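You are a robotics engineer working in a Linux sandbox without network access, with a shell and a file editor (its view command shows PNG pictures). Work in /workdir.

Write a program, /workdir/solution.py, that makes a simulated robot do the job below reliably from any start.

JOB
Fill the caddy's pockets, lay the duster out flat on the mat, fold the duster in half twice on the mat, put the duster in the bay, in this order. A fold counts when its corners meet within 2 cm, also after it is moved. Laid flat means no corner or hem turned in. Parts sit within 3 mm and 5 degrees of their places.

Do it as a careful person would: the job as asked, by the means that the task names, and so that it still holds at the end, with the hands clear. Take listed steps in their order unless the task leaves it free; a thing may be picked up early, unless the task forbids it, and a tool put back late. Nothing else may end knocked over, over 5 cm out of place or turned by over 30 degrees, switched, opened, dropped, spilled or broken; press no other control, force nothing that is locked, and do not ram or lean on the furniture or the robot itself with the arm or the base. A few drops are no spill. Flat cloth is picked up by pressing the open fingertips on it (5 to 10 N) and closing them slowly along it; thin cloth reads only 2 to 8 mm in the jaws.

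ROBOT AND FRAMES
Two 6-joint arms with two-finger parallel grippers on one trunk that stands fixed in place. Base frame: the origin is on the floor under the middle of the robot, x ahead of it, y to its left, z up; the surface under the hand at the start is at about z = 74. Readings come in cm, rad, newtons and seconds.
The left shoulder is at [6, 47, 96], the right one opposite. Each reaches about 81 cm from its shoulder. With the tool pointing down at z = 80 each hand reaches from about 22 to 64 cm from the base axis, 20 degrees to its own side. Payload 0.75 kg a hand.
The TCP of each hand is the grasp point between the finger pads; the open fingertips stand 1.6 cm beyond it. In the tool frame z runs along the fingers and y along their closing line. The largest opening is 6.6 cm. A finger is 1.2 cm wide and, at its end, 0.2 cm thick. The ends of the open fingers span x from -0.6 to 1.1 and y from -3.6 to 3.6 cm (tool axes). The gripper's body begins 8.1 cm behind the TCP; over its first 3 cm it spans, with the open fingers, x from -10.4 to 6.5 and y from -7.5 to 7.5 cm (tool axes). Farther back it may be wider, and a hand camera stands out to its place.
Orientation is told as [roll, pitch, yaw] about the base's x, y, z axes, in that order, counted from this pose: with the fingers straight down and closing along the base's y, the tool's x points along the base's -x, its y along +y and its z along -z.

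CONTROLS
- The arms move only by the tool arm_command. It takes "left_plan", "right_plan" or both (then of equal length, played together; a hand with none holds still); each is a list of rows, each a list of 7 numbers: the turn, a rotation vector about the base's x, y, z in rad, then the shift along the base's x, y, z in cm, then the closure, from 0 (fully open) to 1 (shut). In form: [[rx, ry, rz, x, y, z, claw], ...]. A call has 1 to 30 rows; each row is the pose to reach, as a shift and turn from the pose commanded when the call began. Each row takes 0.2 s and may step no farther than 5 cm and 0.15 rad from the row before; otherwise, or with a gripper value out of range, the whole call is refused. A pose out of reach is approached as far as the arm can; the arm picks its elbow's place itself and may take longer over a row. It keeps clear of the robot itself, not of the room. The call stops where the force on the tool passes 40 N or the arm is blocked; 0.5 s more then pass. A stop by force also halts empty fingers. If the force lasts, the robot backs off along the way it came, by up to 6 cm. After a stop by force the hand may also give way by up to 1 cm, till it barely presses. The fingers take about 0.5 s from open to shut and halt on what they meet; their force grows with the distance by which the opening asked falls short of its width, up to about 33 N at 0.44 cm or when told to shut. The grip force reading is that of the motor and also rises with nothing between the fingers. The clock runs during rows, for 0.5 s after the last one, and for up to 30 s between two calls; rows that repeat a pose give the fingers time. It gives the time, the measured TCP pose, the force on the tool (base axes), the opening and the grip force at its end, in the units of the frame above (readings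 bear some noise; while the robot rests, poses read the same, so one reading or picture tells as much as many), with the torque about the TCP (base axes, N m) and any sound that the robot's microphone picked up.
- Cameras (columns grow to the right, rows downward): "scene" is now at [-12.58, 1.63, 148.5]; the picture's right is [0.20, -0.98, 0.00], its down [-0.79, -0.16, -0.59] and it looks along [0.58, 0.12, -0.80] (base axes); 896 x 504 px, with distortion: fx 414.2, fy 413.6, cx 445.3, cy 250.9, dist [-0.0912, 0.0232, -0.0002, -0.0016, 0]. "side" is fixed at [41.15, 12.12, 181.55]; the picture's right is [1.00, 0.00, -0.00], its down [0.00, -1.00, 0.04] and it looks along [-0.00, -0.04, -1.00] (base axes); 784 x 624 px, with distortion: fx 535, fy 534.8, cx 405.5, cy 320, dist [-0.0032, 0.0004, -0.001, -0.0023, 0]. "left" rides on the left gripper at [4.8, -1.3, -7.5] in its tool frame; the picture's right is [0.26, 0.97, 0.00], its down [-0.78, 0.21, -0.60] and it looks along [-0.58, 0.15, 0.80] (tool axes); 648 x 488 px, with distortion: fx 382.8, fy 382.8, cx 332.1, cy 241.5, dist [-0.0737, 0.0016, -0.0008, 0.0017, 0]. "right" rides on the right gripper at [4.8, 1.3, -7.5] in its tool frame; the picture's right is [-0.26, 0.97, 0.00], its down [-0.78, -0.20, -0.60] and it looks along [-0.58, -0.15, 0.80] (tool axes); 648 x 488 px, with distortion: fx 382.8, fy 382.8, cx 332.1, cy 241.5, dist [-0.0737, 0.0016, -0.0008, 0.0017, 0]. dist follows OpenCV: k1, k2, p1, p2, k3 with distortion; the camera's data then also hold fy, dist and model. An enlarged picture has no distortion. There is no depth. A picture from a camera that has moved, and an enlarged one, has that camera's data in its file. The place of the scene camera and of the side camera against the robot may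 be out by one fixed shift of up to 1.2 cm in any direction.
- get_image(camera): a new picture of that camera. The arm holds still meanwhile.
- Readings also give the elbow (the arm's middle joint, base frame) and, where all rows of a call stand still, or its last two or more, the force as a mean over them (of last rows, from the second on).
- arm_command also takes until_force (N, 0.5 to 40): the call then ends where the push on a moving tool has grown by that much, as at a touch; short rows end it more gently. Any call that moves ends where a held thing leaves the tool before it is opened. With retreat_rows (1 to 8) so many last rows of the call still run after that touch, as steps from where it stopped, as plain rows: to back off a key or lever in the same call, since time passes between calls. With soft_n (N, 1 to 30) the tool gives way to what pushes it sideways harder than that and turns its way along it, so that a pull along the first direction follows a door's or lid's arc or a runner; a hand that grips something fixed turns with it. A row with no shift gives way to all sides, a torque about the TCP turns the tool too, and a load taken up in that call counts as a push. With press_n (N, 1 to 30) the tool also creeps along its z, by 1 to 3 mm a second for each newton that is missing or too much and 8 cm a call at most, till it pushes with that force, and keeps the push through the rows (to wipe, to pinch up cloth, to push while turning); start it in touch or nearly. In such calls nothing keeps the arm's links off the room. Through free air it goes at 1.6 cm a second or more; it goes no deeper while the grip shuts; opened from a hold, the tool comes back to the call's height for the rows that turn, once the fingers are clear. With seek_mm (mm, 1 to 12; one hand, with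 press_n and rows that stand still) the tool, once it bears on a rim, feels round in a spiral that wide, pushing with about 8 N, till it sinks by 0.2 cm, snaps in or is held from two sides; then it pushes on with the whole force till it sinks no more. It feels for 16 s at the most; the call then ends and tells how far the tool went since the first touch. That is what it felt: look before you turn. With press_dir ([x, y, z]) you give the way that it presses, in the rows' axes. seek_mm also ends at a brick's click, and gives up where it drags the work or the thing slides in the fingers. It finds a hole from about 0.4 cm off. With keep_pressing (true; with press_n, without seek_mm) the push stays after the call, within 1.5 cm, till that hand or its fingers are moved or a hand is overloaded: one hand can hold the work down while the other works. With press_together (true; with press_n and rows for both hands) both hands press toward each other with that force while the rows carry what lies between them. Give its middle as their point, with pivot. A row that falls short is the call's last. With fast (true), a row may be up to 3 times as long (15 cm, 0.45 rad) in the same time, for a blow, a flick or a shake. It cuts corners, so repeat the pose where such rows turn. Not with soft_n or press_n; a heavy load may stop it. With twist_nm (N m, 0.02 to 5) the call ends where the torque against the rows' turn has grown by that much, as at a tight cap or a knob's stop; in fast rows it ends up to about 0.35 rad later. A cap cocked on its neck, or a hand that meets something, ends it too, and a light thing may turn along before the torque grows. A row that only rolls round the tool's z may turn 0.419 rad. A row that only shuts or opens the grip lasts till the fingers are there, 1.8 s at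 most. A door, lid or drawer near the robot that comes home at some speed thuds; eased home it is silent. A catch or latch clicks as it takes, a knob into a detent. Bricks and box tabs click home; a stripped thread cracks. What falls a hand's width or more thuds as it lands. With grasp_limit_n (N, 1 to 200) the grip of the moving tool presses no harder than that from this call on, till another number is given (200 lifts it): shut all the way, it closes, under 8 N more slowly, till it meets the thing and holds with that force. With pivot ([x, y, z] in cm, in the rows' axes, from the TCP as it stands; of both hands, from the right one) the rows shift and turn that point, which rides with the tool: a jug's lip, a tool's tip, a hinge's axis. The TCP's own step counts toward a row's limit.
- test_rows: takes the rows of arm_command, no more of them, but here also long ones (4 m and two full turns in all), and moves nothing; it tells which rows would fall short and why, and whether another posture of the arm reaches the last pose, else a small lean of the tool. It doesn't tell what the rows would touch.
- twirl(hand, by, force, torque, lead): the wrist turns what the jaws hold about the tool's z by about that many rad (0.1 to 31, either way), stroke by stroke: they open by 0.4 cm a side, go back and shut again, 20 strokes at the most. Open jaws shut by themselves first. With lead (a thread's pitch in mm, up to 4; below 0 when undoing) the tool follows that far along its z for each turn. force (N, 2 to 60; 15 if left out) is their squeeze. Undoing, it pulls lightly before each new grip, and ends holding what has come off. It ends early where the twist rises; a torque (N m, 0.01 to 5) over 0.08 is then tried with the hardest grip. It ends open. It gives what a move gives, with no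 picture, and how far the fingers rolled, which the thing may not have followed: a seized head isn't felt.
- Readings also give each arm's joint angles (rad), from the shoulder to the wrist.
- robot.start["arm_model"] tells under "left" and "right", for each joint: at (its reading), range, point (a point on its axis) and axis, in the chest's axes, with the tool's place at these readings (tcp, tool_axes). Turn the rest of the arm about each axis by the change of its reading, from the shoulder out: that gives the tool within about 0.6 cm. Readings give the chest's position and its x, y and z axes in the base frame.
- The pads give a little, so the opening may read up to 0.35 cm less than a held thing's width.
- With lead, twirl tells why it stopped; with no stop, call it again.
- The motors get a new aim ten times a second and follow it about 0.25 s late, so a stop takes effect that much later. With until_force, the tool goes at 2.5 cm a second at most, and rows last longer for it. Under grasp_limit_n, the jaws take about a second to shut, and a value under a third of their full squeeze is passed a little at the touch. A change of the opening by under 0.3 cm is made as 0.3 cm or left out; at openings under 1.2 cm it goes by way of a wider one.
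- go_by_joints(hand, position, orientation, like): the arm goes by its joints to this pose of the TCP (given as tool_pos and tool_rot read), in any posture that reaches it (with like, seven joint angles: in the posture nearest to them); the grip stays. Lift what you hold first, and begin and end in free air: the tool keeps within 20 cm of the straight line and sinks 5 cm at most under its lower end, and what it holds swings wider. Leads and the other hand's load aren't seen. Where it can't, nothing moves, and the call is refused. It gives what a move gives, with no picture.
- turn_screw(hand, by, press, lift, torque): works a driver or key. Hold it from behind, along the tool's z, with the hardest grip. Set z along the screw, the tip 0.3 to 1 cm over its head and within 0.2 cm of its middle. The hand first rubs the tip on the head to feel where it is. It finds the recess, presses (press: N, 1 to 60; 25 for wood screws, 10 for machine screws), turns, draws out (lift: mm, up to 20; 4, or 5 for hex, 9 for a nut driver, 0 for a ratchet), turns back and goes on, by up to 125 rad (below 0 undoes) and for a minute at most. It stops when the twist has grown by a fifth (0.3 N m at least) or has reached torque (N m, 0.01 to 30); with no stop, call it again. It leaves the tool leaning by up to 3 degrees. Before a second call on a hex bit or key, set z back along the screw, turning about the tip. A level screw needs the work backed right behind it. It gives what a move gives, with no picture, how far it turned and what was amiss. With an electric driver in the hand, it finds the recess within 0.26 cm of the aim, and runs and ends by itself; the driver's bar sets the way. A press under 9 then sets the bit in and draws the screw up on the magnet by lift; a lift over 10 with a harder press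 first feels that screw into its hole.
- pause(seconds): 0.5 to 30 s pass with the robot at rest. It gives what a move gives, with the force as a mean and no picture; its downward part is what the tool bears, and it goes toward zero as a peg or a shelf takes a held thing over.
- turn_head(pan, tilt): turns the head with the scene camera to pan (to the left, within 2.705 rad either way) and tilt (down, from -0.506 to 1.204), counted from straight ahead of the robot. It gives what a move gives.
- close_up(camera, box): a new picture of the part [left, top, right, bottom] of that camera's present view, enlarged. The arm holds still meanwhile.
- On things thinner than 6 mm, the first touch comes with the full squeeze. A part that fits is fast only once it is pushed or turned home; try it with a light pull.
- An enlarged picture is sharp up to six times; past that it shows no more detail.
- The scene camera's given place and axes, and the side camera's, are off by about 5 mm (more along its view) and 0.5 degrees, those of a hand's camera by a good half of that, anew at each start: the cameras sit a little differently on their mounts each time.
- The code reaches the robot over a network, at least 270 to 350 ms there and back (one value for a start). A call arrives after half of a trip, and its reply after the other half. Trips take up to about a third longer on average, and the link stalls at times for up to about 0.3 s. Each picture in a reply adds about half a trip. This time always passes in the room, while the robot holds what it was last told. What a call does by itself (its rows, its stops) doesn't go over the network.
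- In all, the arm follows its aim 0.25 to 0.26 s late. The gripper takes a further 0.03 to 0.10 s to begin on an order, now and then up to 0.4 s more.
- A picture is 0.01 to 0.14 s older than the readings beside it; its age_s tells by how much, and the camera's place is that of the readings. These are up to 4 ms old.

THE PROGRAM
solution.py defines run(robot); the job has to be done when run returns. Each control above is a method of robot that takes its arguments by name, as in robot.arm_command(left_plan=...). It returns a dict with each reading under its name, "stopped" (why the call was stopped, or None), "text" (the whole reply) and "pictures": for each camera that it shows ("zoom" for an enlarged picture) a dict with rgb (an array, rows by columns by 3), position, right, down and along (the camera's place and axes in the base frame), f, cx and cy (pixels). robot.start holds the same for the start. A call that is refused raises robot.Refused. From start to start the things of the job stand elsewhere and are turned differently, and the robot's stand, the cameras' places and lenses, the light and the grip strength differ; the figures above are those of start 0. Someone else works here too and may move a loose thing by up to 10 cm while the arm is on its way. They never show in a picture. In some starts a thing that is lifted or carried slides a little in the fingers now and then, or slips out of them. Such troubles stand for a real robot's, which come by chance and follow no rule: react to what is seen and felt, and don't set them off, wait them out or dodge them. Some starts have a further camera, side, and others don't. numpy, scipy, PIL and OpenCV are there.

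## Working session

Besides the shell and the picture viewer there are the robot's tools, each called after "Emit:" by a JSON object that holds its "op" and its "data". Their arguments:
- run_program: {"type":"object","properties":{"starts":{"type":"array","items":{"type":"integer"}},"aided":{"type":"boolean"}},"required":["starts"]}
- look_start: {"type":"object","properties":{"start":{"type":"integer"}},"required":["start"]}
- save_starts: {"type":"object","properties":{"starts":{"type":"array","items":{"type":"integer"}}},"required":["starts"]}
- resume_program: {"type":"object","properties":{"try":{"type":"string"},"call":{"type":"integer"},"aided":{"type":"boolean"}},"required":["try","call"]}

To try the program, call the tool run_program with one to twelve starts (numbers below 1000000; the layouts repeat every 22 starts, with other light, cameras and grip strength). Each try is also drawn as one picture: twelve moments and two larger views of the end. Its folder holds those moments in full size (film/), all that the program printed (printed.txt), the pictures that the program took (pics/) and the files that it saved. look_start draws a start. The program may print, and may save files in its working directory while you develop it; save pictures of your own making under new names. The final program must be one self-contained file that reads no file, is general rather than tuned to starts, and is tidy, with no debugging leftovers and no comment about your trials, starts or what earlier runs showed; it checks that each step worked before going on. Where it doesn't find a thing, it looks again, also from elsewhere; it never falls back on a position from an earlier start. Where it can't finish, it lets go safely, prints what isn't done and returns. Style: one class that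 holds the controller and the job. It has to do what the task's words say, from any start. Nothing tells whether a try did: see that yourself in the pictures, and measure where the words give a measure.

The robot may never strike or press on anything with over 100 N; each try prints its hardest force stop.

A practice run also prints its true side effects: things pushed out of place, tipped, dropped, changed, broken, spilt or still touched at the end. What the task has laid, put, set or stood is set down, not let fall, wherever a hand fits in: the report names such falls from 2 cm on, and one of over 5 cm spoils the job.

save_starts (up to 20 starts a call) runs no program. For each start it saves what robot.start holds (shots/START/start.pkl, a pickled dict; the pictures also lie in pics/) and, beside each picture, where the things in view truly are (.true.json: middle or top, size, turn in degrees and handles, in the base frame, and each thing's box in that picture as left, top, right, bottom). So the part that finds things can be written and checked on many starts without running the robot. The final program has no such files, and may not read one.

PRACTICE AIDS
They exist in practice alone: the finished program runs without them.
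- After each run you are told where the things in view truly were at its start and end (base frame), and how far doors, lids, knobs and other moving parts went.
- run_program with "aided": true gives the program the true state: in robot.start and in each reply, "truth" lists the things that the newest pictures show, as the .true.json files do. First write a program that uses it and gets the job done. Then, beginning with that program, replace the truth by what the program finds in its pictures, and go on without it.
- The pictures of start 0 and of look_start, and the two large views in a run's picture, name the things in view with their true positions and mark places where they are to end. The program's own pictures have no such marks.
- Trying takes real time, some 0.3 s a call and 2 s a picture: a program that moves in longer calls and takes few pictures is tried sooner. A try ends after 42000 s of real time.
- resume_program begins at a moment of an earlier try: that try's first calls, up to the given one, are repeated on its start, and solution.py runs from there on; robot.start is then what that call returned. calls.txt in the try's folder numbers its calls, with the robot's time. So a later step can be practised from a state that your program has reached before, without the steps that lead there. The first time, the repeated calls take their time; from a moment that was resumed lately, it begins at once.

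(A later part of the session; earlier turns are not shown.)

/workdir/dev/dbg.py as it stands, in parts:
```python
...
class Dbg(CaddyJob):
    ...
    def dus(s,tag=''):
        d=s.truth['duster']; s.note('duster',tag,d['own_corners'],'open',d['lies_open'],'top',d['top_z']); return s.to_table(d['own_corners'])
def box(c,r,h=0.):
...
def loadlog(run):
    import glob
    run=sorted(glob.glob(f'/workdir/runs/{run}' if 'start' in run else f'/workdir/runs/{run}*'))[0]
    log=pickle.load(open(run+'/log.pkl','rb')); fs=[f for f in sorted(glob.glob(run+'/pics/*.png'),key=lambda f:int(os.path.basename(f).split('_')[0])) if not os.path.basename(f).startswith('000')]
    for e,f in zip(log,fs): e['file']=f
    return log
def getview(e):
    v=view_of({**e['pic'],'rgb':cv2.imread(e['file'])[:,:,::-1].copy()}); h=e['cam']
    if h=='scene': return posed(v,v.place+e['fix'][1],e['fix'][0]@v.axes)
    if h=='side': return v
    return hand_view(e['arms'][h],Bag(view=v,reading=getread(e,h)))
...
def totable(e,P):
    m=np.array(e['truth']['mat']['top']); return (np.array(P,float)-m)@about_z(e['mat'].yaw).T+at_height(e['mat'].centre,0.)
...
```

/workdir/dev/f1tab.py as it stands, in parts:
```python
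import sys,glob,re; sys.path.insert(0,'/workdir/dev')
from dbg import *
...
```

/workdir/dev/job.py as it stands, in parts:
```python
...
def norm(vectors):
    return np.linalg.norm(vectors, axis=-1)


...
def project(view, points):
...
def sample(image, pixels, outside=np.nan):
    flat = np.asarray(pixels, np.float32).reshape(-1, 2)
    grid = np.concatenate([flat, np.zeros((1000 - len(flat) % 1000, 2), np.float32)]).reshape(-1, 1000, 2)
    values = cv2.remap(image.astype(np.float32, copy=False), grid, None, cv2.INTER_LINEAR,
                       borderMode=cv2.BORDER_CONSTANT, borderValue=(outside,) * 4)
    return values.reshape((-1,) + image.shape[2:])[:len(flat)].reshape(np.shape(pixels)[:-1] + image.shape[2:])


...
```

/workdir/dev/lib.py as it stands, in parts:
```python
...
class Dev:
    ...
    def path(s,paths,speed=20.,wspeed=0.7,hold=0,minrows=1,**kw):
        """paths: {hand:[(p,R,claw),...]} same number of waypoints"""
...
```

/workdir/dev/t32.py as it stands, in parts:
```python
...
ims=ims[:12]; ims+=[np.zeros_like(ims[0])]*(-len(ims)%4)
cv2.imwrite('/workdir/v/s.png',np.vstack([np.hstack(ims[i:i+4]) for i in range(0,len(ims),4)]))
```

```bash
cd /workdir; ls runs | sed 's/_start.*//' | uniq -c | tail -12; for r in runs/049_* runs/050_*; do echo "== $r"; grep -E "FOLD2|ERR (hang|held2|fold2|fold1|scooped|held3|moved)|tent|no cross|STOW|span" $r/log.txt | sed -E 's/\|p[0-9]+\|t[0-9]+\|r[0-9]+//; s/ +/ /g' | cut -c1-150; done | head -150
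```

```text
      1 041
      1 042
      1 043
     12 044
      1 045
      1 046
     12 047
     12 048
     12 049
     12 050
      1 051
     12 052
== runs/049_start10
[363] ERR hang1 [-0.9 0.8 -0.7] [-2.3 1.2 -0.3] top 17.8
[374] ERR fold1 [-0.3 1.7 -1.3] [-0.1 0.8 -0.5] top 1.9
[374] FOLD2 (5.5, 11) 3 0.7 x
[393] ERR hang2 max 26.5 top 20.2 | top [-1.2 6.7 -0.6] | in-top [ 2.2 9.3 -7.1] | in-bot [-12.61 -12.59 -5.9 ]
[401] ERR fold2 max 26.6 top 4.2 | top [0.2 2.5 2.2] | in-top [ 0.01 15.7 -0.2 ] | in-bot [-17.9 -3.89 1.5 ]
== runs/049_start11
[275] ERR hang1 [-1.73 3.69 -1.9 ] [-0.49 -1.5 -0.1 ] top 17.9
[285] ERR fold1 [-1.02 2.89 0.6 ] [-0.39 -1.1 -0.6 ] top 2.3
== runs/049_start12
[120] ERR hang1 [0.49 1. 1.7 ] [-2.19 -1.41 -1.3 ] top 17.9
[130] ERR fold1 [-2.71 0.88 -0.4 ] [-1.09 -0.91 -1.6 ] top 3.9
== runs/049_start13
[150] ERR hang1 [-1.69 -1.61 0.3 ] [-3.08 -2.42 1.6 ] top 18.0
[161] ERR fold1 [-1.19 -1.41 0. ] [-3.89 -1.63 -0.6 ] top 2.1
[222] ERR hang1 [-1.2 0.59 -0.7 ] [-2.11 1.09 0.1 ] top 18.1
[232] ERR fold1 [-1.01 1.49 -1.2 ] [-1.01 0.99 -0.8 ] top 1.9
[232] FOLD2 (4.5, 8, 11.5) 0 0 x
[254] ERR hang2 max 24.7 top 19.7 | top [-1.3 -0.71 -1.1 ] | in-top [-0.93 3.79 -7.4 ] | in-bot [ -8.17 -19.86 -7.6 ]
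[262] ERR fold2 max 21.4 top 6.1 | top [-2.11 1.29 0. ] | in-top [-4.51 16.27 0.1 ] | in-bot [-14.38 -2.7 0. ]
== runs/049_start14
== runs/049_start15
[122] ERR hang1 [-0.9 0.09 -0.2 ] [-1.9 -0.22 0. ] top 17.8
[132] ERR fold1 [-0.7 0.19 0. ] [-1.29 -0.51 -0.4 ] top 2.0
[132] FOLD2 (5.5, 11) 3 0 x
[152] ERR hang2 max 2.5 top 20.3 | top [0.19 1. 0.5 ] | in-top [ 0.09 1. -0.2 ] | in-bot [-1.7 0.28 -1. ]
[161] ERR fold2 max 3.2 top 2.7 | top [-0.22 2.2 0.2 ] | in-top [-0.33 2.5 0. ] | in-bot [-1.83 2.58 0. ]
[169] ERR hang2 max 3.3 top 18.2 | top [-0.23 3. 0.5 ] | in-top [-0.23 3.2 -0.7 ] | in-bot [-1.42 1.68 -1.2 ]
[185] ERR hang2 max 4.2 top 18.5 | top [0.36 3.5 1.8 ] | in-top [0.76 4.01 0.8 ] | in-bot [ 0.08 1.7 -0.2 ]
== runs/049_start16
[176] ERR hang1 [-2.71 5.55 -3.2 ] [-3.08 -1.16 -0.1 ] top 17.6
[186] ERR fold1 [2.94 3.36 0.1 ] [-0.58 -1.31 0. ] top 3.6
== runs/049_start19
== runs/049_start6
[70] ERR hang1 [-3.6 1.29 0.4 ] [-0.8 0.8 -0.1] top 17.7
[80] ERR fold1 [-1. 1.1 -0.4] [-0.3 0.7 -0.1] top 2.0
[80] FOLD2 (5.5, 11) 3 0 x
[99] ERR hang2 max 6.0 top 21.2 | top [1.79 4.4 3.6 ] | in-top [2.1 0.71 0.8 ] | in-bot [0.2 0.8 0.2]
[107] ERR fold2 max 3.5 top 2.2 | top [ 2.2 -0.99 0.7 ] | in-top [2.2 0.91 0.1 ] | in-bot [-0.8 0.8 0.1]
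[115] ERR hang2 max 3.9 top 19.7 | top [1.8 1.1 3.3] | in-top [ 0.9 -0.2 0.3] | in-bot [0.3 0.6 0. ]
[132] ERR hang2 max 11.8 top 19.7 | top [ 1.3 -1.8 3.1] | in-top [ 0.93 -9.4 -5.9 ] | in-bot [-0.88 -9.1 -4.7 ]
[308] ERR hang1 [-3.6 -0.51 -0.4 ] [-2.9 -1.01 0.2 ] top 18.1
[318] ERR fold1 [-1.2 -0.5 -0.8] [-0.9 -1. 0. ] top 2.1
[318] FOLD2 (4.5, 8, 11.5) 2.5 0 y
[342] ERR hang2 max 29.4 top 19.0 | top [ 2.89 4.91 -0.3 ] | in-top [ 1.77 10.7 -7.5 ] | in-bot [ -9.76 -16.33 -7.7 ]
[351] ERR fold2 max 26.3 top 3.8 | top [1.19 4. 0.7 ] | in-top [ 1.65 19.8 0. ] | in-bot [-10.19 -3.63 0. ]
== runs/049_start7
[125] ERR hang1 [0. 0.1 0.4] [-0.79 1.71 -0.1 ] top 18.1
[136] ERR fold1 [-1.6 0.21 0.6 ] [-1.1 -0.09 -0.1 ] top 2.0
[136] FOLD2 (4.5, 8, 11.5) 0 0 x
[158] ERR hang2 max 16.7 top 20.3 | top [-4.29 1.23 0.6 ] | in-top [-3.27 -9.08 -6.8 ] | in-bot [ -1.9 -13.49 -7. ]
[166] ERR fold2 max 9.6 top 5.8 | top [-0.91 -1.89 -0.2 ] | in-top [-8.47 3.96 -0.4 ] | in-bot [-7.01 -1.65 -0.5 ]
== runs/049_start8
== runs/049_start9
[121] ERR hang1 [-0.21 -2.8 0.2 ] [-2.2 -0.99 0.4 ] top 17.4
[131] ERR fold1 [-2.9 -0.39 0. ] [-2.3 -0.59 -0.5 ] top 2.1
== runs/050_start10
== runs/050_start11
== runs/050_start12
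[158] ERR fold1 [-1.31 0.89 0.1 ] [-0.8 -0.41 -0.2 ] top 1.9
[165] FOLD2 S 0 (0.8, 1.1)
[181] ERR hang max 14.5 top 16.2 | in-bot [-3.54 -9.12 -3.7 ] | in-top [ 8.36 -9.75 -3.8 ] | top [ 8.31 -1.45 -0.6 ]
[181] span 10.9 of 12.1
[189] ERR held2 0.00 max 19.0 top 3.9 | in-bot [ 4.06 -9.17 0. ] | in-top [ 10.1 -16.03 0. ] | top [ 6.72 -2.76 0. ]
[193] ERR fold2 max 19.1 top 3.2 | in-bot [ 5.06 -8.57 0. ] | in-top [ 11.7 -15.12 0. ] | top [ 7.12 -2.75 0. ]
== runs/050_start13
[129] ERR fold1 [-0.11 1.1 -0.1 ] [-0.09 -0.8 -0.5 ] top 1.7
[136] FOLD2 S 0 (0.8, 1.1)
[152] ERR hang max 10.7 top 16.4 | in-bot [ 0.5 0.3 -0.6] | in-top [ 9.59 0.86 -4.7 ] | top [10.2 0.17 -2.5 ]
[152] span 12.8 of 12.8
[160] ERR held2 0.00 max 10.6 top 4.1 | in-bot [1.9 0.31 0. ] | in-top [10.18 2.87 0.1 ] | top [9.98 2.47 0.5 ]
[164] ERR fold2 max 10.6 top 2.7 | in-bot [1.9 0.41 0. ] | in-top [10.18 2.97 0.1 ] | top [9.98 2.57 0.5 ]
[218] ERR fold1 [ 0.3 0.2 -1.3] [-0.5 -0.1 -0.1] top 1.5
[225] FOLD2 T 5 (1.1, 0.8)
[239] tent lower 25.7 upper 25.4 hem x [ 6.19 12.46 12.66 6. ]
[251] ERR hang max 5.1 top 17.1 | in-bot [ 0.59 1.7 -0.6 ] | in-top [-0.43 4.2 0.1 ] | top [1.57 4.61 1.6 ]
[251] span 12.2 of 12.8
[260] ERR held2 1.10 max 5.6 top 12.5 | in-bot [0.7 0.6 0. ] | in-top [-1.24 5.49 0. ] | top [-1.13 5.19 1.6 ]
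[271] ERR held2 0.80 max 3.4 top 12.3 | in-bot [-0.4 0.7 -0.8] | in-top [-2.19 -2.11 -1.5 ] | top [-2.4 -0.22 -0.1 ]
[276] ERR fold2 max 5.3 top 1.9 | in-bot [0.7 0.4 0.4] | in-top [-1.33 4.69 0.5 ] | top [-2.23 4.49 1.7 ]
== runs/050_start14
[74] ERR fold1 [-0.9 0.5 -0.2] [-0.8 0.3 -0.2] top 1.9
[81] FOLD2 T 5 (1.1, 0.8)
[90] tent lower 27.3 upper 26.9 hem x [11.74 11.44 9.72 10.12]
[100] ERR hang max 4.0 top 18.3 | in-bot [ 1.9 0.1 -0.4] | in-top [ 1.6 -1.6 -1.2] | top [ 3.8 -0.1 -1.1]
[100] span 12.9 of 12.6
[109] ERR held2 1.10 max 2.2 top 12.0 | in-bot [ 0.9 -0.1 0. ] | in-top [ 1.2 -1. 0.4] | top [ 1.9 -0.9 0.6]
[120] ERR held2 0.80 max 7.4 top 12.9 | in-bot [-0.1 -4.6 -1. ] | in-top [-0.8 -5.2 -1.3] | top [-1.79 -7.1 -0.7 ]
== runs/050_start15
== runs/050_start16
[205] ERR fold1 [-1.29 -0.52 -0.1 ] [-1.09 -0.52 0.6 ] top 2.0
[212] FOLD2 T 8 (0, 1.1)
[221] tent lower 23.6 upper 22.9 hem x [7.09 6.69 8.54 9.43]
[230] ERR hang max 4.8 top 20.1 | in-bot [ 1.42 -0.87 -0.2 ] | in-top [ 3.26 2.36 -1.2 ] | top [ 1.74 -2.07 -0.3 ]
[230] span 9.8 of 11.6
[238] ERR held2 0.00 max 6.5 top 9.1 | in-bot [ 1.26 -3.28 0. ] | in-top [4.05 2.48 0.9 ] | top [ 4.64 -1.81 0. ]
[247] ERR held2 1.10 max 5.0 top 12.1 | in-bot [0.48 1.11 0.8 ] | in-top [ 1.42 -0.77 -3.7 ] | top [ 1.81 -0.47 -1.9 ]
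[250] ERR fold2 max 7.4 top 2.6 | in-bot [0.3 0.21 0.3 ] | in-top [ 0.76 7.32 -0.2 ] | top [1.46 7.13 0. ]
== runs/050_start19
== runs/050_start6
[232] ERR fold1 [ 0. -0.9 -0.1] [-0.6 -0.9 -1.2] top 1.8
[239] FOLD2 T 8 (1.1, 0.8)
[248] tent lower 24.0 upper 23.6 hem x [9.58 9.59 9.35 9.75]
[260] ERR hang max 6.2 top 16.3 | in-bot [ 1.4 -0.1 -0.8] | in-top [ 6. 0.32 -0.8 ] | top [6.2 0.32 0.4 ]
[260] span 11.1 of 12.4
[269] ERR held2 1.10 max 5.1 top 11.6 | in-bot [ 4.6 -0.19 0. ] | in-top [4.8 1.81 0. ] | top [3.19 3.01 0.8 ]
[280] ERR held2 0.80 max 9.3 top 9.9 | in-bot [8.09 2.02 0. ] | in-top [8.79 2.92 0.1 ] | top [7.49 4.22 1.4 ]
[285] ERR fold2 max 9.1 top 4.1 | in-bot [7.9 1.72 0. ] | in-top [8.69 2.62 0.1 ] | top [7.69 3.72 1.1 ]
== runs/050_start7
== runs/050_start8
[159] ERR fold1 [-2.08 -1.93 -0.3 ] [ 0.62 -1.59 -2.3 ] top 2.5
[166] FOLD2 P 5 (0, 1.1)
[176] tent lower 25.5 upper 25.9 hem x [10.61 10.32 11.04 9.34]
[185] ERR hang max 8.9 top 18.1 | in-bot [ 4.4 -0.15 0.4 ] | in-top [ 4.9 -0.04 -2.5 ] | top [ 8.43 -2.3 1.6 ]
[185] span 13.1 of 12.8
[193] ERR held2 0.00 max 4.1 top 5.8 | in-bot [ 0.81 -0.59 0.3 ] | in-top [ 4.01 -0.95 0.1 ] | top [ 1.21 -1.19 2.7 ]
[202] ERR held2 1.10 max 4.6 top 13.0 | in-bot [ 0.92 -1.29 1. ] | in-top [ 2.72 -1.67 1. ] | top [ 1.54 -3.08 3. ]
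[207] ERR fold2 max 4.0 top 2.9 | in-bot [ 0.4 -0.4 0.6] | in-top [ 2.51 -0.97 0.3 ] | top [-0.48 -2.01 2.8 ]
[207] STOW side (0, 0.8)
[219] ERR scooped max 4.0 top 2.9 | in-bot [ 0.42 -0.37 0.6 ] | in-top [ 2.56 -0.84 0.3 ] | top [-0.38 -2.03 2.8 ]
== runs/050_start9
[90] ERR fold1 [-0.1 -1.2 0. ] [-4.31 -2.49 -0.1 ] top 3.8
[156] ERR fold1 [-0.8 -0.6 0. ] [-0.5 -0.3 -0.6] top 1.9
[163] FOLD2 T 5 (0.8, 1.1)
[172] tent lower 26.7 upper 26.5 hem x [ 9.84 10.05 9.94 9.74]
[181] ERR hang max 9.6 top 18.6 | in-bot [ 5.29 -3.42 -1.8 ] | in-top [ 8.69 -2.43 -1.5 ] | top [ 8.79 -3.93 -0.6 ]
[181] span 11.3 of 11.8
[192] ERR held2 0.80 max 4.2 top 11.3 | in-bot [ 2.59 -3.31 0. ] | in-top [ 2.59 -2.41 0.1 ] | top [ 2.49 -3.21 0.7 ]
[201] ERR held2 1.10 max 3.2 top 12.7 | in-bot [ 1.8 -0.01 0.5 ] | in-top [1.8 0.19 0.9 ] | top [2.4 0.19 2.1 ]
[204] ERR fold2 max 2.4 top 2.4 | in-bot [ 1.1 -1.3 0. ] | in-top [ 1.6 -1.11 0. ] | top [ 2. -1.31 0.1 ]
[204] STOW arc (0, 0.8)
[211] ERR scooped max 2.0 top 4.2 | in-bot [ 1.53 -0.41 0. ] | in-top [2. 0.02 0. ] | top [ 2.02 -0.28 0.1 ]
[215] ERR held3 0.00 max 1.9 top 4.1 | in-bot [ 1.4 -0.5 0. ] | in-top [ 1.9 -0.21 0. ] | top [ 1.7 -0.41 0.3 ]
[218] ERR held3 0.80 max 1.8 top 4.7 | in-bot [ 1.4 -0.5 0. ] | in-top [ 1.8 -0.31 0. ] | top [ 1.4 -0.7 0.3]
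[222] ERR moved max 1.8 top 2.3 | in-bot [ 1.4 -0.5 0. ] | in-top [ 1.8 -0.31 0. ] | top [ 1.3 -0.6 0.3]
[272] ERR fold1 [-0.39 2.6 0.7 ] [-0.7 -1. 0. ] top 2.2
[279] FOLD2 T 8 (1.1, 0.8)
[288] tent lower 22.9 upper 22.6 hem x [ 9.79 10.31 10.51 8.99]
[300] ERR hang max 7.6 top 16.3 | in-bot [-1.49 3.31 0. ] | in-top [5.91 1.68 0. ] | top [ 4.9 -0.02 0. ]
[300] span 11.5 of 12.5
[313] ERR held2 1.10 max 10.2 top 14.7 | in-bot [-4.49 4.22 0. ] | in-top [4.03 9.39 0.2 ] | top [5.02 6.58 0. ]
[317] ERR fold2 max 10.2 top 4.7 | in-bot [-3.69 3.81 0. ] | in-top [4.63 9.08 0.2 ] | top [5.62 6.28 0. ]
```

```bash
cd /workdir; python3 - <<'E'
import sys,glob; sys.path.insert(0,'/workdir/dev')
from dbg import *
ims=[]
for run in sorted(glob.glob('/workdir/runs/052*')):
    for e in loadlog(os.path.basename(run)):
        if e['tag']=='pk' and 'err' in e and 'file' in e:
            v=getview(e); C=totable(e,e['truth']['duster']['own_corners']); im=cv2.imread(e['file'])
            for c in project(v,C): cv2.circle(im,tuple(int(x) for x in c),3,(0,0,255),-1)
            h,w=im.shape[:2]; f=280/min(h,w); im=cv2.resize(im,None,fx=f,fy=f,interpolation=cv2.INTER_AREA); h,w=im.shape[:2]; im=im[(h-280)//2:(h-280)//2+280,(w-280)//2:(w-280)//2+280].copy()
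            cv2.putText(im,f"{run.split('start')[1]} {e['n']} {e['err'][0]} {norm(C[:,None]-C[None]).max():.1f}",(2,275),0,.5,(255,255,255),1); ims.append(im)
ims+=[np.zeros_like(ims[0])]*(-len(ims)%6)
cv2.imwrite('/workdir/v/s.png',np.vstack([np.hstack(ims[i:i+6]) for i in range(0,len(ims),6)]))
E
```

```text
(no output)
```

View /workdir/v/s.png

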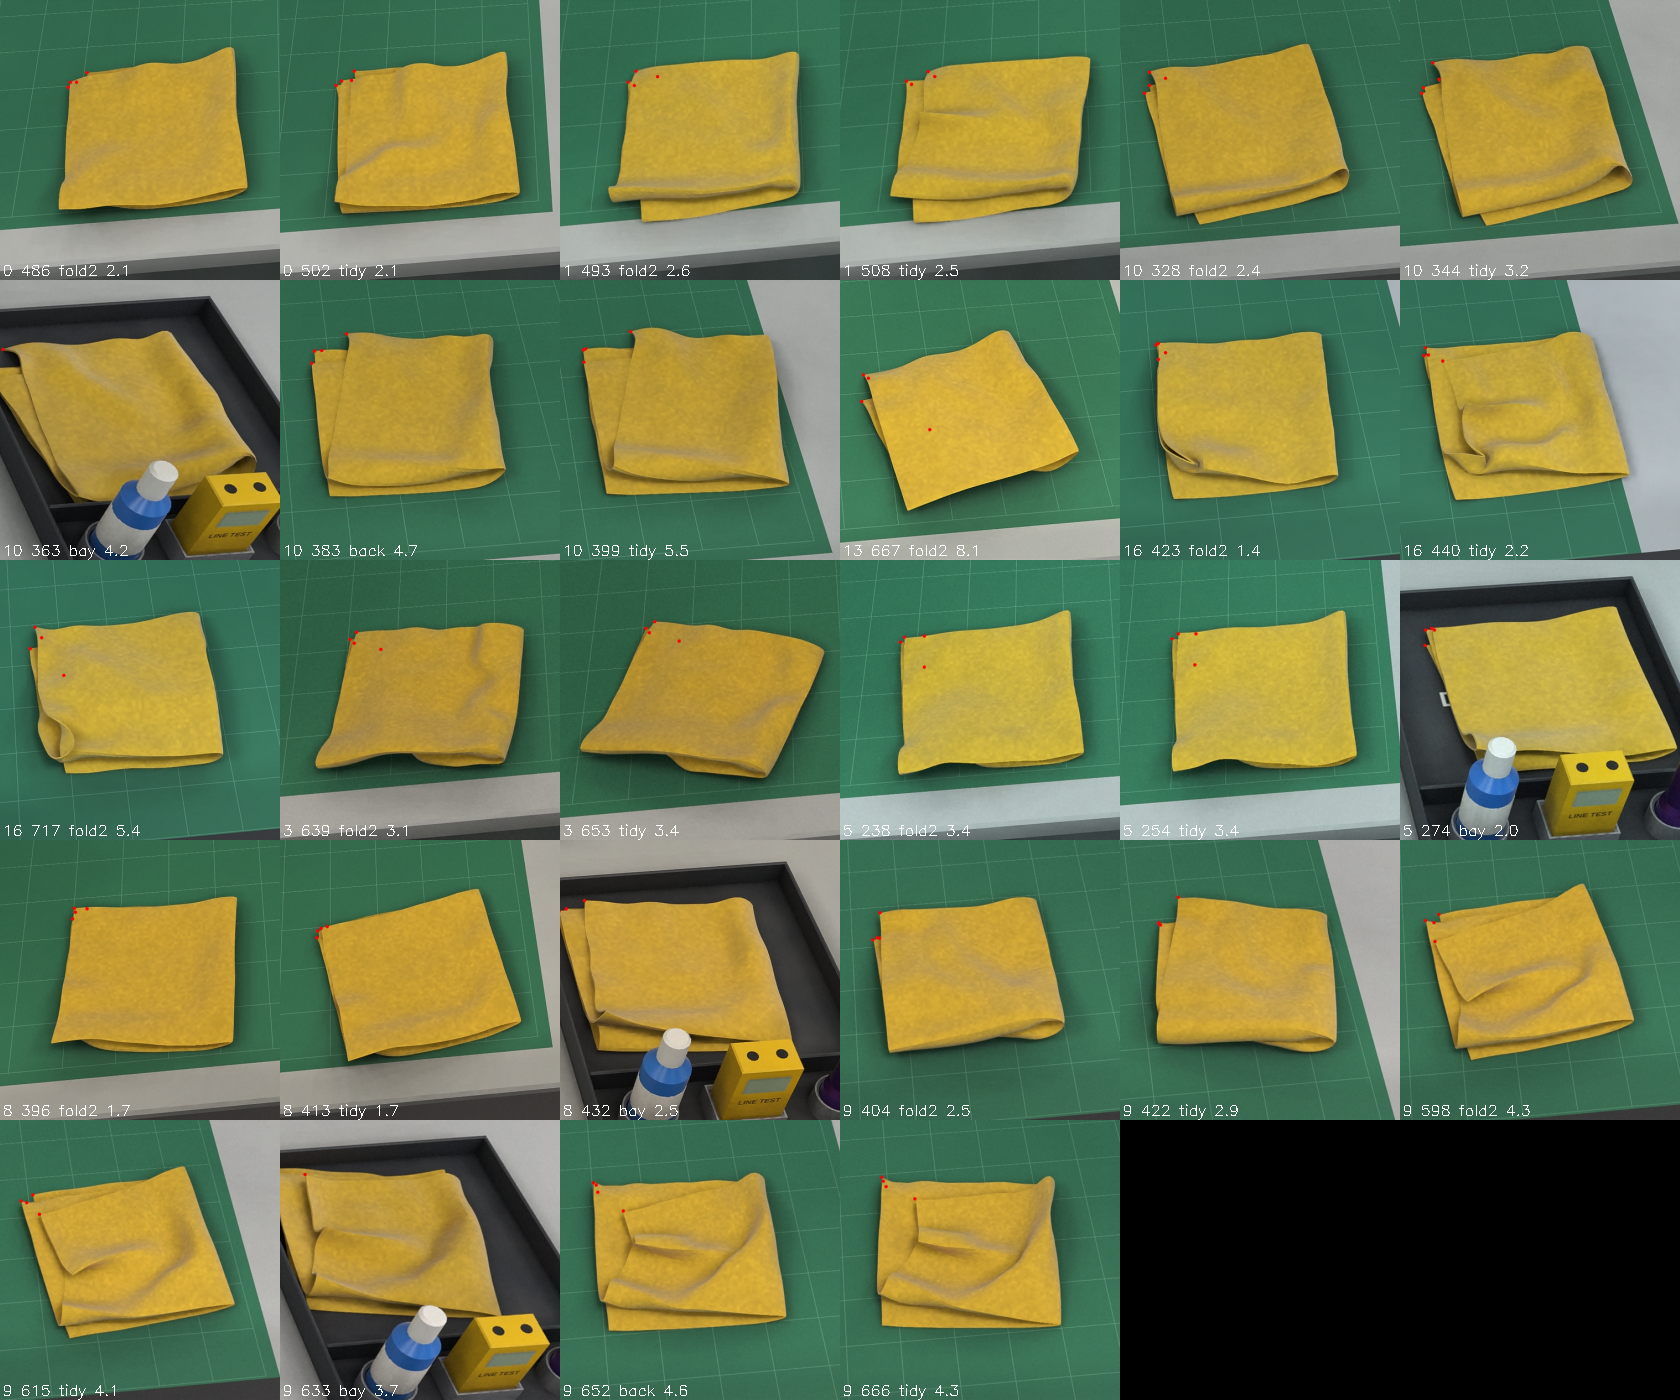

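```bash
cd /workdir; python3 - <<'E'
import glob,re
for r in sorted(glob.glob('runs/052_*')):
    L=[re.sub(r'\|p\d+\|t\d+\|r\d+','',l.rstrip()) for l in open(r+'/log.txt')]
    for i,l in enumerate(L):
        if 'FOLD2' in l:
            j=i+1
            while j<len(L) and 'LOOK' not in L[j]: j+=1
            print(r[-2:],'F2',' | '.join(re.sub(r' +',' ',x.split('] ',1)[1]) for x in L[i+1:j] if ' up ' in x or 'STOP' in x or 'MISS' in x or ' at ' in x)[:330])
for r in sorted(glob.glob('runs/052_*')):
    L=[re.sub(r'\|p\d+\|t\d+\|r\d+','',l.rstrip()) for l in open(r+'/log.txt')]
    for i,l in enumerate(L):
        if 'SCOOP' in l:
            j=i-1
            while not re.search('TIDY|STOW|BACK',L[j]): j-=1
            print(r[-2:],L[j],' | '.join(re.sub(r' +',' ',x.split('] ',1)[1]) for x in L[j+1:i+1] if 'down' not in x)[:230])
E
```

```text
t0 F2  at l e=[-0.1 0.09 -0.08] lean=-1 F=0.5 |  up l [34.92 15.87 75.52] o=0.42 g=33.1 |  at l e=[ 0.23 -0.09 0.17] lean=-1 F=1.8 |  up l [40.81 15.73 76. ] o=0.37 g=33.6
t1 F2  at l e=[-0.18 0.17 -0.1 ] lean=-1 F=1.1 |  up l [33.56 11.45 75.65] o=0.22 g=33.4 |  at l e=[-0.02 -0.07 0.08] lean=-1 F=0.4 |  up l [39.34 11.33 76.01] o=0.34 g=12.1
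10 F2  at r e=[-0.02 0.04 0.04] lean=-1 F=2.1 |  up r [32.42 -9.74 75.29] o=0.34 g=26.0 |  at r e=[ 0.03 -0.02 0.05] lean=-1 F=1.9 |  up r [38.15 -9.04 75.91] o=0.32 g=25.9
13 F2  at r e=[ 0.03 -0.05 -0. ] lean=-1 F=1.2 |  up r [31.95 -9.08 75.01] o=0.41 g=27.9 |  at r e=[0.03 0.15 0.17] lean=-1 F=1.4 |  up r [37.63 -9.03 75.8 ] o=0.31 g=28.1
13 F2  at r e=[-0.15 -0.16 -0.22] lean=-1 F=2.0 |  up r [32.2 -9.08 75.21] o=0.41 g=28.0 |  at r e=[ 0.02 -0.01 -0.08] lean=-1 F=1.3 |  up r [38.03 -9.05 75.64] o=0.34 g=28.3
16 F2  at r e=[ 0.02 -0.17 0.05] lean=-1 F=2.0 |  up r [33.18 -4.52 75.31] o=0.25 g=33.5 |  at r e=[0.04 0.34 0.35] lean=-1 F=1.3 |  up r [38.84 -5. 75.84] o=0.21 g=33.6
16 F2  at r e=[-0.06 -0.22 -0.05] lean=-1 F=2.1 |  STOPPED stopped in row 13 (right hand): the held thing left the tool; the commanded pose is now the measured one |  up r [32.97 -3.76 75.79] o=0.29 g=32.8 |  at r e=[-0.04 0.02 -0.06] lean=-1 F=2.1 |  up r [38.33 -4.13 75.1 ] o=0.32 g=33.6
16 F2  at r e=[ 0.2 0.01 -0.06] lean=-1 F=1.2 |  up r [32.93 -3.74 75.55] o=0.38 g=32.7 |  at r e=[0.02 0.01 0.05] lean=-1 F=1.6 |  up r [38.46 -3.34 75.66] o=0.32 g=33.1
t3 F2  at l e=[0.04 0.09 0.09] lean=-1 F=3.3 |  up l [34.41 12.31 75.58] o=0.32 g=27.3 |  at l e=[-0.07 -0.16 -0.12] lean=-1 F=1.7 |  up l [40.3 12.05 75.55] o=0.42 g=5.2
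t5 F2  at l e=[-0.11 0.1 0.05] lean=-1 F=3.1 |  up l [34.38 12.2 75.18] o=0.43 g=29.7 |  at l e=[-0.06 -0.05 -0.04] lean=-1 F=1.6 |  up l [40.53 11.75 75.72] o=0.32 g=30.0
t6 F2  at l e=[ 0.05 -0.1 0.01] lean=-1 F=1.9 |  up l [33.03 6.48 75.47] o=0.28 g=30.9 |  at l e=[ 0.1 -0.26 0.28] lean=-1 F=2.3 |  up l [38.91 6.19 75.86] o=0.31 g=30.2
t6 F2  at l e=[0.07 0. 0.05] lean=-1 F=3.1 |  up l [32.92 6.86 75.46] o=0.25 g=30.5 |  at l e=[ 0.17 -0.18 0.19] lean=-1 F=0.9 |  up l [38.73 6.45 75.65] o=0.31 g=29.8
t6 F2  at l e=[-0. -0.05 0.1 ] lean=-1 F=1.0 |  up l [32.43 6.27 75.16] o=0.4 g=12.0 |  at l e=[-0.09 -0.01 -0.11] lean=-1 F=0.6 |  up l [37.58 6.62 75.42] o=0.31 g=29.7
t6 F2  at l e=[-0.04 0.09 -0.04] lean=-1 F=2.8 |  up l [32.96 5.96 75.12] o=0.34 g=30.0 |  at l e=[ 0.21 -0.34 0.28] lean=-1 F=2.5 |  up l [38.67 6.25 75.57] o=0.31 g=30.1
t6 F2  at l e=[-0.21 0.22 -0.13] lean=-1 F=2.8 |  STOPPED stopped in row 13 (left hand): the held thing left the tool; the commanded pose is now the measured one |  up l [31.94 5.8 76.08] o=0.28 g=30.1 |  at l e=[ 0.13 -0.08 0.2 ] lean=-1 F=0.9 |  up l [38.17 6.59 75.72] o=0.31 g=30.0
t8 F2  at l e=[-0.07 0.01 -0.02] lean=-1 F=2.3 |  STOPPED stopped in row 13 (left hand): the held thing left the tool; the commanded pose is now the measured one |  up l [32.92 6.71 75.93] o=0.38 g=32.8 |  at l e=[ 0.17 -0.3 0.19] lean=-1 F=1.6 |  up l [38.64 6.8 75.73] o=0.34 g=32.8
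t9 F2  at r e=[-0.15 -0.01 -0.03] lean=-1 F=1.5 |  up r [31.74 -4.21 75.06] o=0.23 g=31.1 |  at r e=[0.07 0.12 0.1 ] lean=-1 F=1.0 |  up r [37.65 -4.29 75.69] o=0.27 g=32.2
t9 F2  at r e=[0.22 0.07 0.21] lean=-1 F=2.0 |  up r [31.82 -3.98 74.93] o=0.21 g=31.5 |  at r e=[0.04 0.41 0.34] lean=-1 F=1.3 |  up r [37.46 -3.73 75.53] o=0.36 g=22.0
t9 F2  at r e=[-0.02 0.07 0.13] lean=-1 F=0.1 |  up r [32.28 -3.79 75.1 ] o=0.32 g=32.2 |  at r e=[0.1 0.08 0.01] lean=-1 F=1.4 |  up r [37.87 -3.97 75.53] o=0.36 g=31.8
t9 F2  at r e=[0.03 0.15 0.28] lean=-1 F=2.2 |  up r [33.02 -3.91 75.03] o=0.25 g=31.6 |  at r e=[-0.08 -0. 0.14] lean=-1 F=1.1 |  up r [38.6 -4.14 75.55] o=0.29 g=31.6
t0 [489] TIDY 3.5 4 0.6 left  at l e=[-0.1 0.18 -0.1 ] lean=-1 F=3.5 |  up l [42.45 11.73 75.3 ] o=0.42 g=33.2 | SCOOP left True
t0 [505] STOW 0 7 0.6  at r e=[-0.11 -0.16 -0.09] lean=-1 F=4.1 |  up r [38.71 4.79 75.49] o=0.3 g=33.1 | SCOOP right False
t1 [496] TIDY 0 9 0.6 left  at l e=[-0.01 0. -0.12] lean=-1 F=1.6 |  up l [37.5 8.14 75.5 ] o=0.26 g=33.6 | SCOOP left False
t1 [511] STOW 3.5 7 0.6  at r e=[0.08 0.09 0.08] lean=26 F=2.0 |  up r [40.64 7.52 76.94] o=0.26 g=32.9 | SCOOP right False
10 [331] TIDY 0 4 0.6 right  at r e=[-0.15 -0.18 -0.11] lean=-1 F=7.2 |  up r [ 35.6 -16.82 75.14] o=0.36 g=25.9 | SCOOP right True
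10 [347] STOW 0 7 0.6  at r e=[-0.11 -0.11 -0.02] lean=-1 F=1.2 |  up r [ 35.68 -23.04 75.52] o=0.32 g=26.0 | SCOOP right True
10 [366] BACK 3.5 0.9  at r e=[-0.05 -0.06 -0.07] lean=-1 F=1.8 |  up r [ 50.26 -60.73 75.65] o=0.32 g=26.7 | SCOOP right True
10 [386] TIDY 3.5 9 0.9 right  at r e=[-0.16 -0.02 -0.08] lean=-1 F=2.0 |  up r [ 42.43 -16.96 74.87] o=0.36 g=25.8 | SCOOP right True
16 [427] TIDY 0 9 0.6 right  at r e=[-0.07 -0.02 -0.05] lean=-1 F=0.7 |  up r [ 37.34 -12.87 75.43] o=0.32 g=32.8 | SCOOP right True
16 [443] STOW 0 7 0.0  at r e=[ 0.05 0.01 -0.03] lean=-1 F=1.7 |  up r [ 36.97 -21.44 75.52] o=0.29 g=33.2 | SCOOP right False
t3 [642] TIDY 3.5 9 0.6 left  at l e=[-0.01 0.1 0.23] lean=-1 F=0.4 |  up l [41.83 7.39 75.65] o=0.26 g=26.6 | SCOOP left False
t3 [657] STOW 3.5 7 0.0  at r e=[ 0.16 -0.01 -0.01] lean=9 F=5.5 |  up r [42.87 5.99 76.65] o=0.0 g=21.2 | SCOOP right False
t5 [241] TIDY 0 4 0.6 left  at l e=[-0.11 0.08 -0.02] lean=-1 F=1.3 |  up l [39.63 7.63 75.16] o=0.42 g=30.3 | SCOOP left True
t5 [257] STOW 0 7 0.0  at r e=[-0.03 -0.15 -0.03] lean=-1 F=5.8 |  up r [41.2 3.59 76.97] o=0.34 g=30.3 | SCOOP right True
t5 [277] BACK 0 0.6 SCOOP right False
t8 [399] TIDY 0 9 0.6 right  at r e=[-0.1 -0.17 -0.06] lean=-1 F=0.9 |  up r [35.15 5.89 74.71] o=0.42 g=33.1 | SCOOP right True
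t8 [416] STOW 3.5 7 0.0  at r e=[-0.12 -0.03 -0.02] lean=-1 F=4.7 |  up r [39.66 -1.98 74.57] o=0.99 g=29.3 | SCOOP right True
t8 [435] BACK 0 0.6  at r e=[0.03 0.04 0.22] lean=-1 F=5.8 |  up r [ 51.75 -39.83 75.79] o=0.3 g=33.1 | SCOOP right False
t9 [408] TIDY 3.5 9 0.6 right  at r e=[-0.31 -0.18 -0.11] lean=-1 F=2.3 |  up r [ 39.02 -11.23 75.26] o=0.42 g=32.2 | SCOOP right True
t9 [425] STOW 0 7 0.0  at r e=[-0.1 -0.14 -0.1 ] lean=-1 F=1.9 |  up r [ 36.01 -18.96 75.63] o=0.29 g=32.3 | SCOOP right False
t9 [602] TIDY 0 4 0.6 right  at r e=[0.08 0.02 0.03] lean=-1 F=2.8 |  up r [ 35.16 -11.85 75.35] o=1.03 g=28.4 | SCOOP right True
t9 [618] STOW 3.5 5.5 0.4  at r e=[-0.18 -0.06 -0.08] lean=-1 F=4.8 |  up r [ 38.21 -17.5 75.12] o=0.94 g=29.3 | SCOOP right True
t9 [636] BACK 3.5 0.6  at r e=[-0.17 0.09 0.23] lean=-1 F=10.8 |  up r [ 49.13 -54.93 76.02] o=0.32 g=31.8 | SCOOP right True
t9 [655] TIDY 3.5 9 0.9 right  at r e=[ 0.02 -0. -0.01] lean=-1 F=1.8 |  up r [ 41.28 -13.09 75. ] o=0.29 g=31.9 | SCOOP right False
t9 [669] STOW 0 7 0.6  at r e=[-0.24 0. -0.09] lean=-1 F=1.2 |  up r [ 38.2 -11.47 75.26] o=0.27 g=31.1 | SCOOP right False
```

```bash
cd /workdir; python3 - <<'E'
import sys,glob; sys.path.insert(0,'/workdir/dev')
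from dbg import *
ims=[]
for run in sorted(glob.glob('/workdir/runs/052*')):
    log=loadlog(os.path.basename(run)); D=[e for e in log if e['tag']=='duster' and 'file' in e]
    for i,e in enumerate(D):
        if 'err' in e:
          for f in (e,D[i+1] if i+1<len(D) else e):
            v=getview(f); C=totable(f,f['truth']['duster']['own_corners']); o=totable(f,f['truth']['duster']['centre'])[:2] if 'centre' in f['truth']['duster'] else C.mean(0)[:2]
            gx=(np.arange(170)-85)/7.5; gy=(np.arange(280)-140)/7.5
            im=np.nan_to_num(sample(v.rgb,project(v,np.stack(np.broadcast_arrays(o[0]-gx[:,None],o[1]-gy[None,:],74.3),-1)))).astype(np.uint8)[:,:,::-1].copy()
            for c in C: cv2.circle(im,(int(140-(c[1]-o[1])*7.5),int(85-(c[0]-o[0])*7.5)),2,(0,0,255),-1)
            cv2.putText(im,f"{run.split('start')[1]} {f['n']}",(2,165),0,.45,(255,255,255),1); ims.append(im)
ims+=[np.zeros_like(ims[0])]*(-len(ims)%6)
cv2.imwrite('/workdir/v/s.png',np.vstack([np.hstack(ims[i:i+6]) for i in range(0,len(ims),6)]))
E
```

```text
(no output)
```

View /workdir/v/s.png

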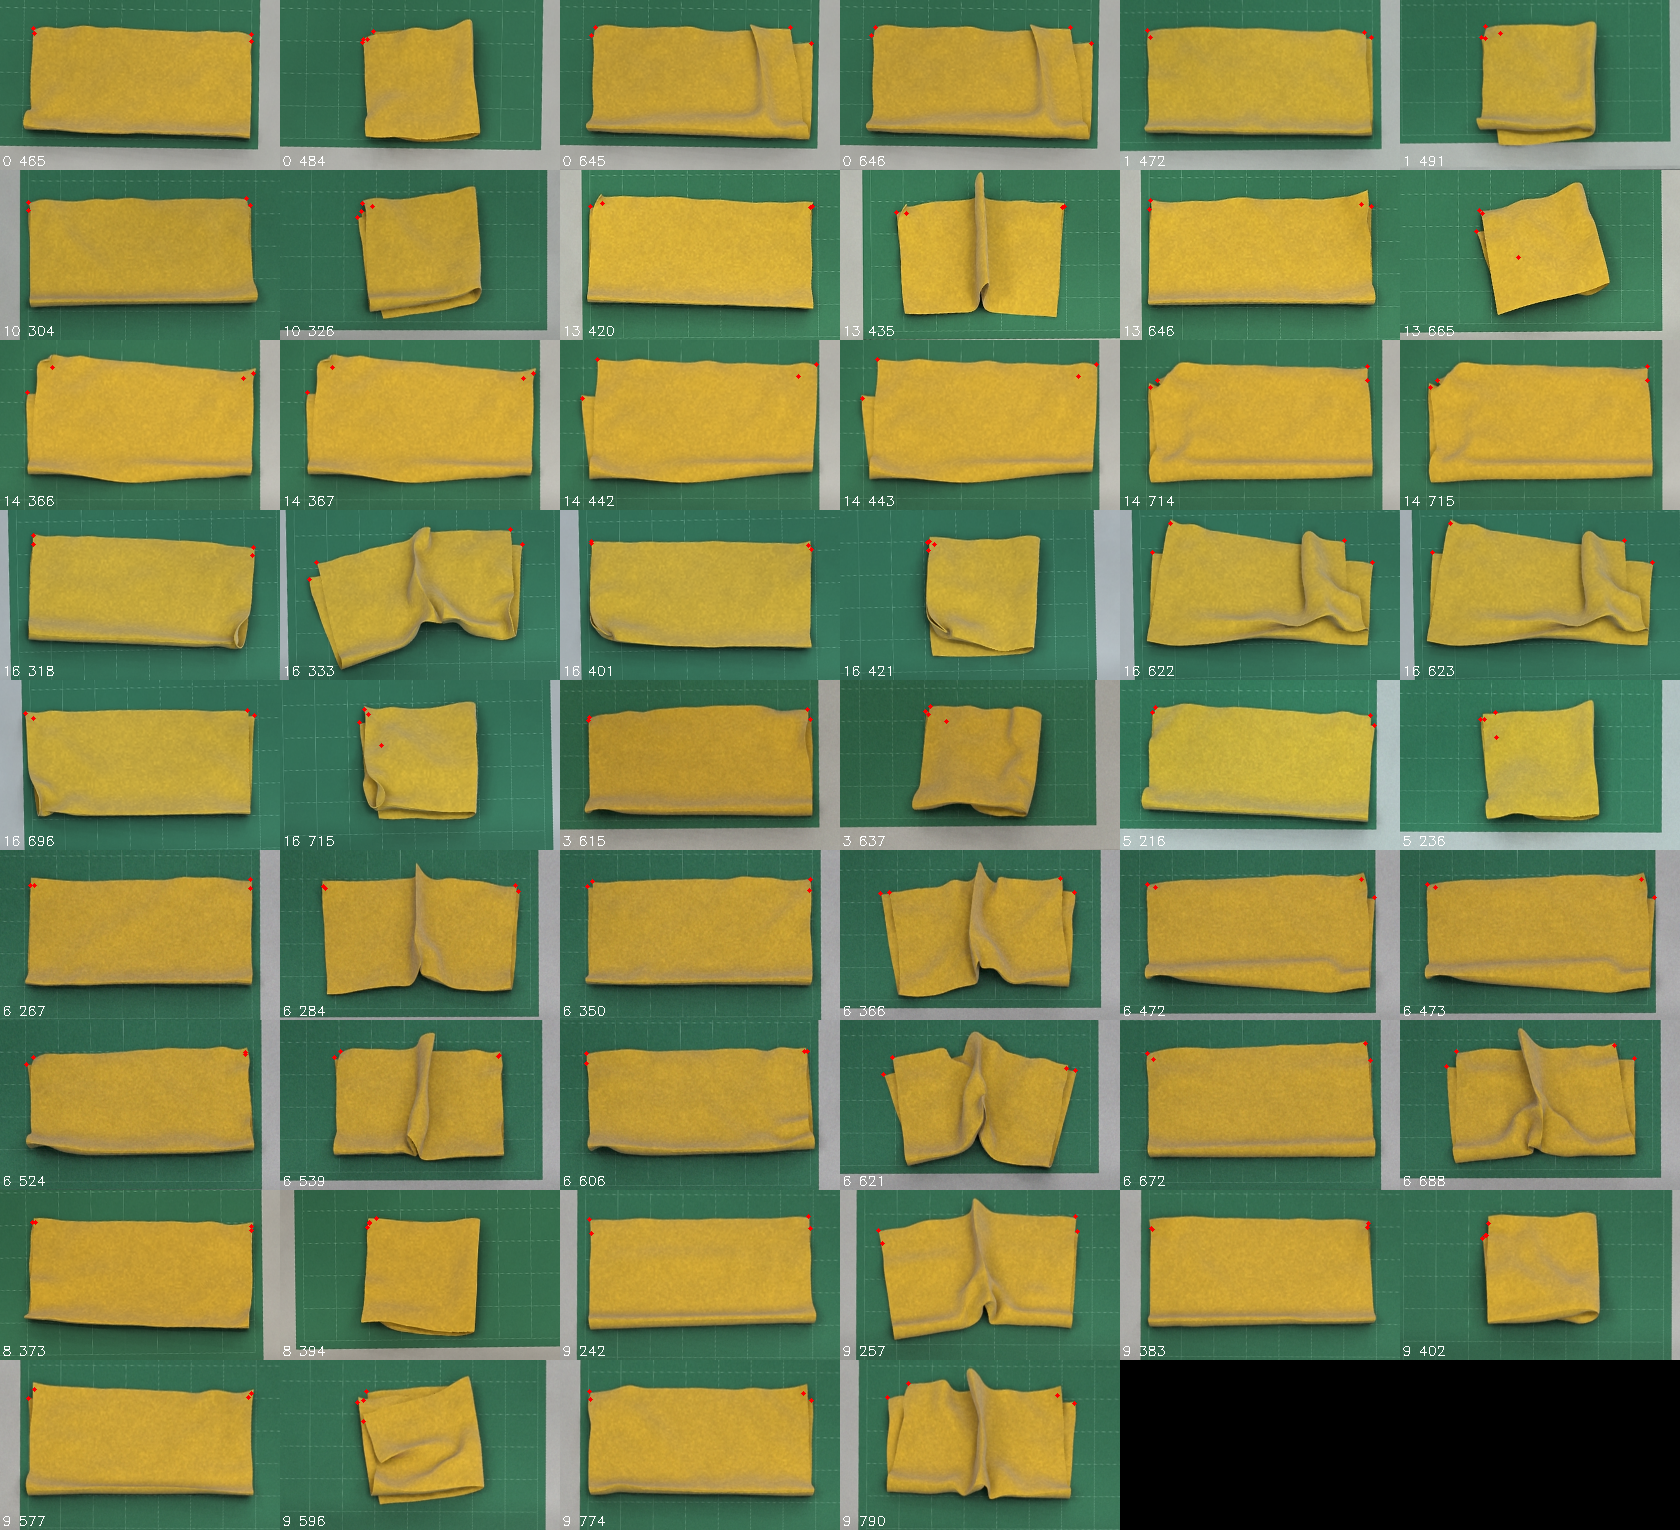

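```bash
cd /workdir; for r in runs/051* runs/046* runs/045* runs/043*; do echo $r; head -1 $r/log.txt | cut -c1-60; tail -1 $r/log.txt | cut -c1-60; ls $r | tr '\n' ' '; head -3 $r/calls.txt | cut -c1-150; echo; done; for s in 5 9 6 8 16 10; do grep -m1 "ERR fold1" runs/052_start$s/log.txt | cut -c1-100; done; cat dev/y1.py | head -30
```

```text
runs/051_start14
[81|p0|t201|r0] restored
[130|p14|t328|r468]   quad [15.39 27.21 14.15 29.48] [0.89 0
calls.txt film film.png log.pkl log.txt pics printed.txt s106.pkl s118.pkl s130.pkl s82.pkl s83.pkl s95.pkl solution.py 1 3.6 s arm_command
2 5.2 s turn_head
3 5.5 s close_up

runs/046_start14
calls.txt film film.png pics printed.txt solution.py 1 3.8 s pause

runs/045_start11
calls.txt film film.png pics printed.txt solution.py 1 3.7 s pause

runs/043_start11
[97|p1|t225|r2] LOOK 0.84 at [ 3.99 -0.18] [25.09 28.93] 5 [
[122|p5|t287|r230] duster  [[50.8, 4.9, 74.4], [57.1, -22.1,
calls.txt film film.png log.pkl log.txt pics printed.txt s122.pkl s97.pkl solution.py 1 3.5 s arm_command
2 4.9 s turn_head
3 5.2 s close_up

[216|p49|t470|r1216] ERR fold1 [-0.7  0.4 -0.1] [-1.4  -0.49  0.  ] top 2.1
[242|p44|t502|r1407] ERR fold1 [-1.9  -0.19  0.  ] [-1.5  -0.19  0.  ] top 2.0
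[267|p45|t583|r1700] ERR fold1 [-0.   0.5 -1.5] [-1.1 -0.   0. ] top 1.9
[373|p50|t867|r3194] ERR fold1 [-0.   0.3 -0.9] [-0.6   0.09 -0.9 ] top 1.9
[318|p52|t733|r2433] ERR fold1 [-1.2  -0.02 -0.1 ] [-1.1   0.18  0.  ] top 2.8
[304|p45|t683|r2204] ERR fold1 [-1.1  0.  -0.1] [-0.9 -0.5  0.1] top 1.9
from x4 import *
class Y(X4):
    def hard(s,h,spot,yaw,force,gap=4.5,step=.65,lean=0.,hold=4,slide=0.):
        pose=s.stance(h,at_height(spot,.3),yaw,lean,gap); s.come_down({h:pose},gap); C0=s.corners()
        place=s.goal(h)[0]; steps=[gap]*hold+list(np.arange(gap-step,1.6,-step))+[1.3,.55,0.]
        s.travel({h:[(place+slide*pose[1][:,1]*(gap-g)/2,None,g) for g in steps]},press_n=force,press_dir=[0,0,-1]); F=s.state[h+'_wrist_force'][2]; o=s.opening(h); z=s.tip(h)[2]-74
        s.take_up([h]); s.glance(h); s.snap(spot,18); C=s.corners(); d=lambda C,k:norm(C[k[0]]-C[k[1]])
        s.note('HARD',force,gap,step,slide,'F',F,'z %.2f'%z,'o',o,s.opening(h),'lower %.1f>%.1f upper %.1f>%.1f'%(d(C0,s.near),d(C,s.near),d(C0,s.far),d(C,s.far)))
        return pose
def back(j,f): j.restore(f); j.note('restored')head: cannot open 'runs/046_start14/log.txt' for reading: No such file or directory
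tail: cannot open 'runs/046_start14/log.txt' for reading: No such file or directory
head: cannot open 'runs/045_start11/log.txt' for reading: No such file or directory
tail: cannot open 'runs/045_start11/log.txt' for reading: No such file or directory
```

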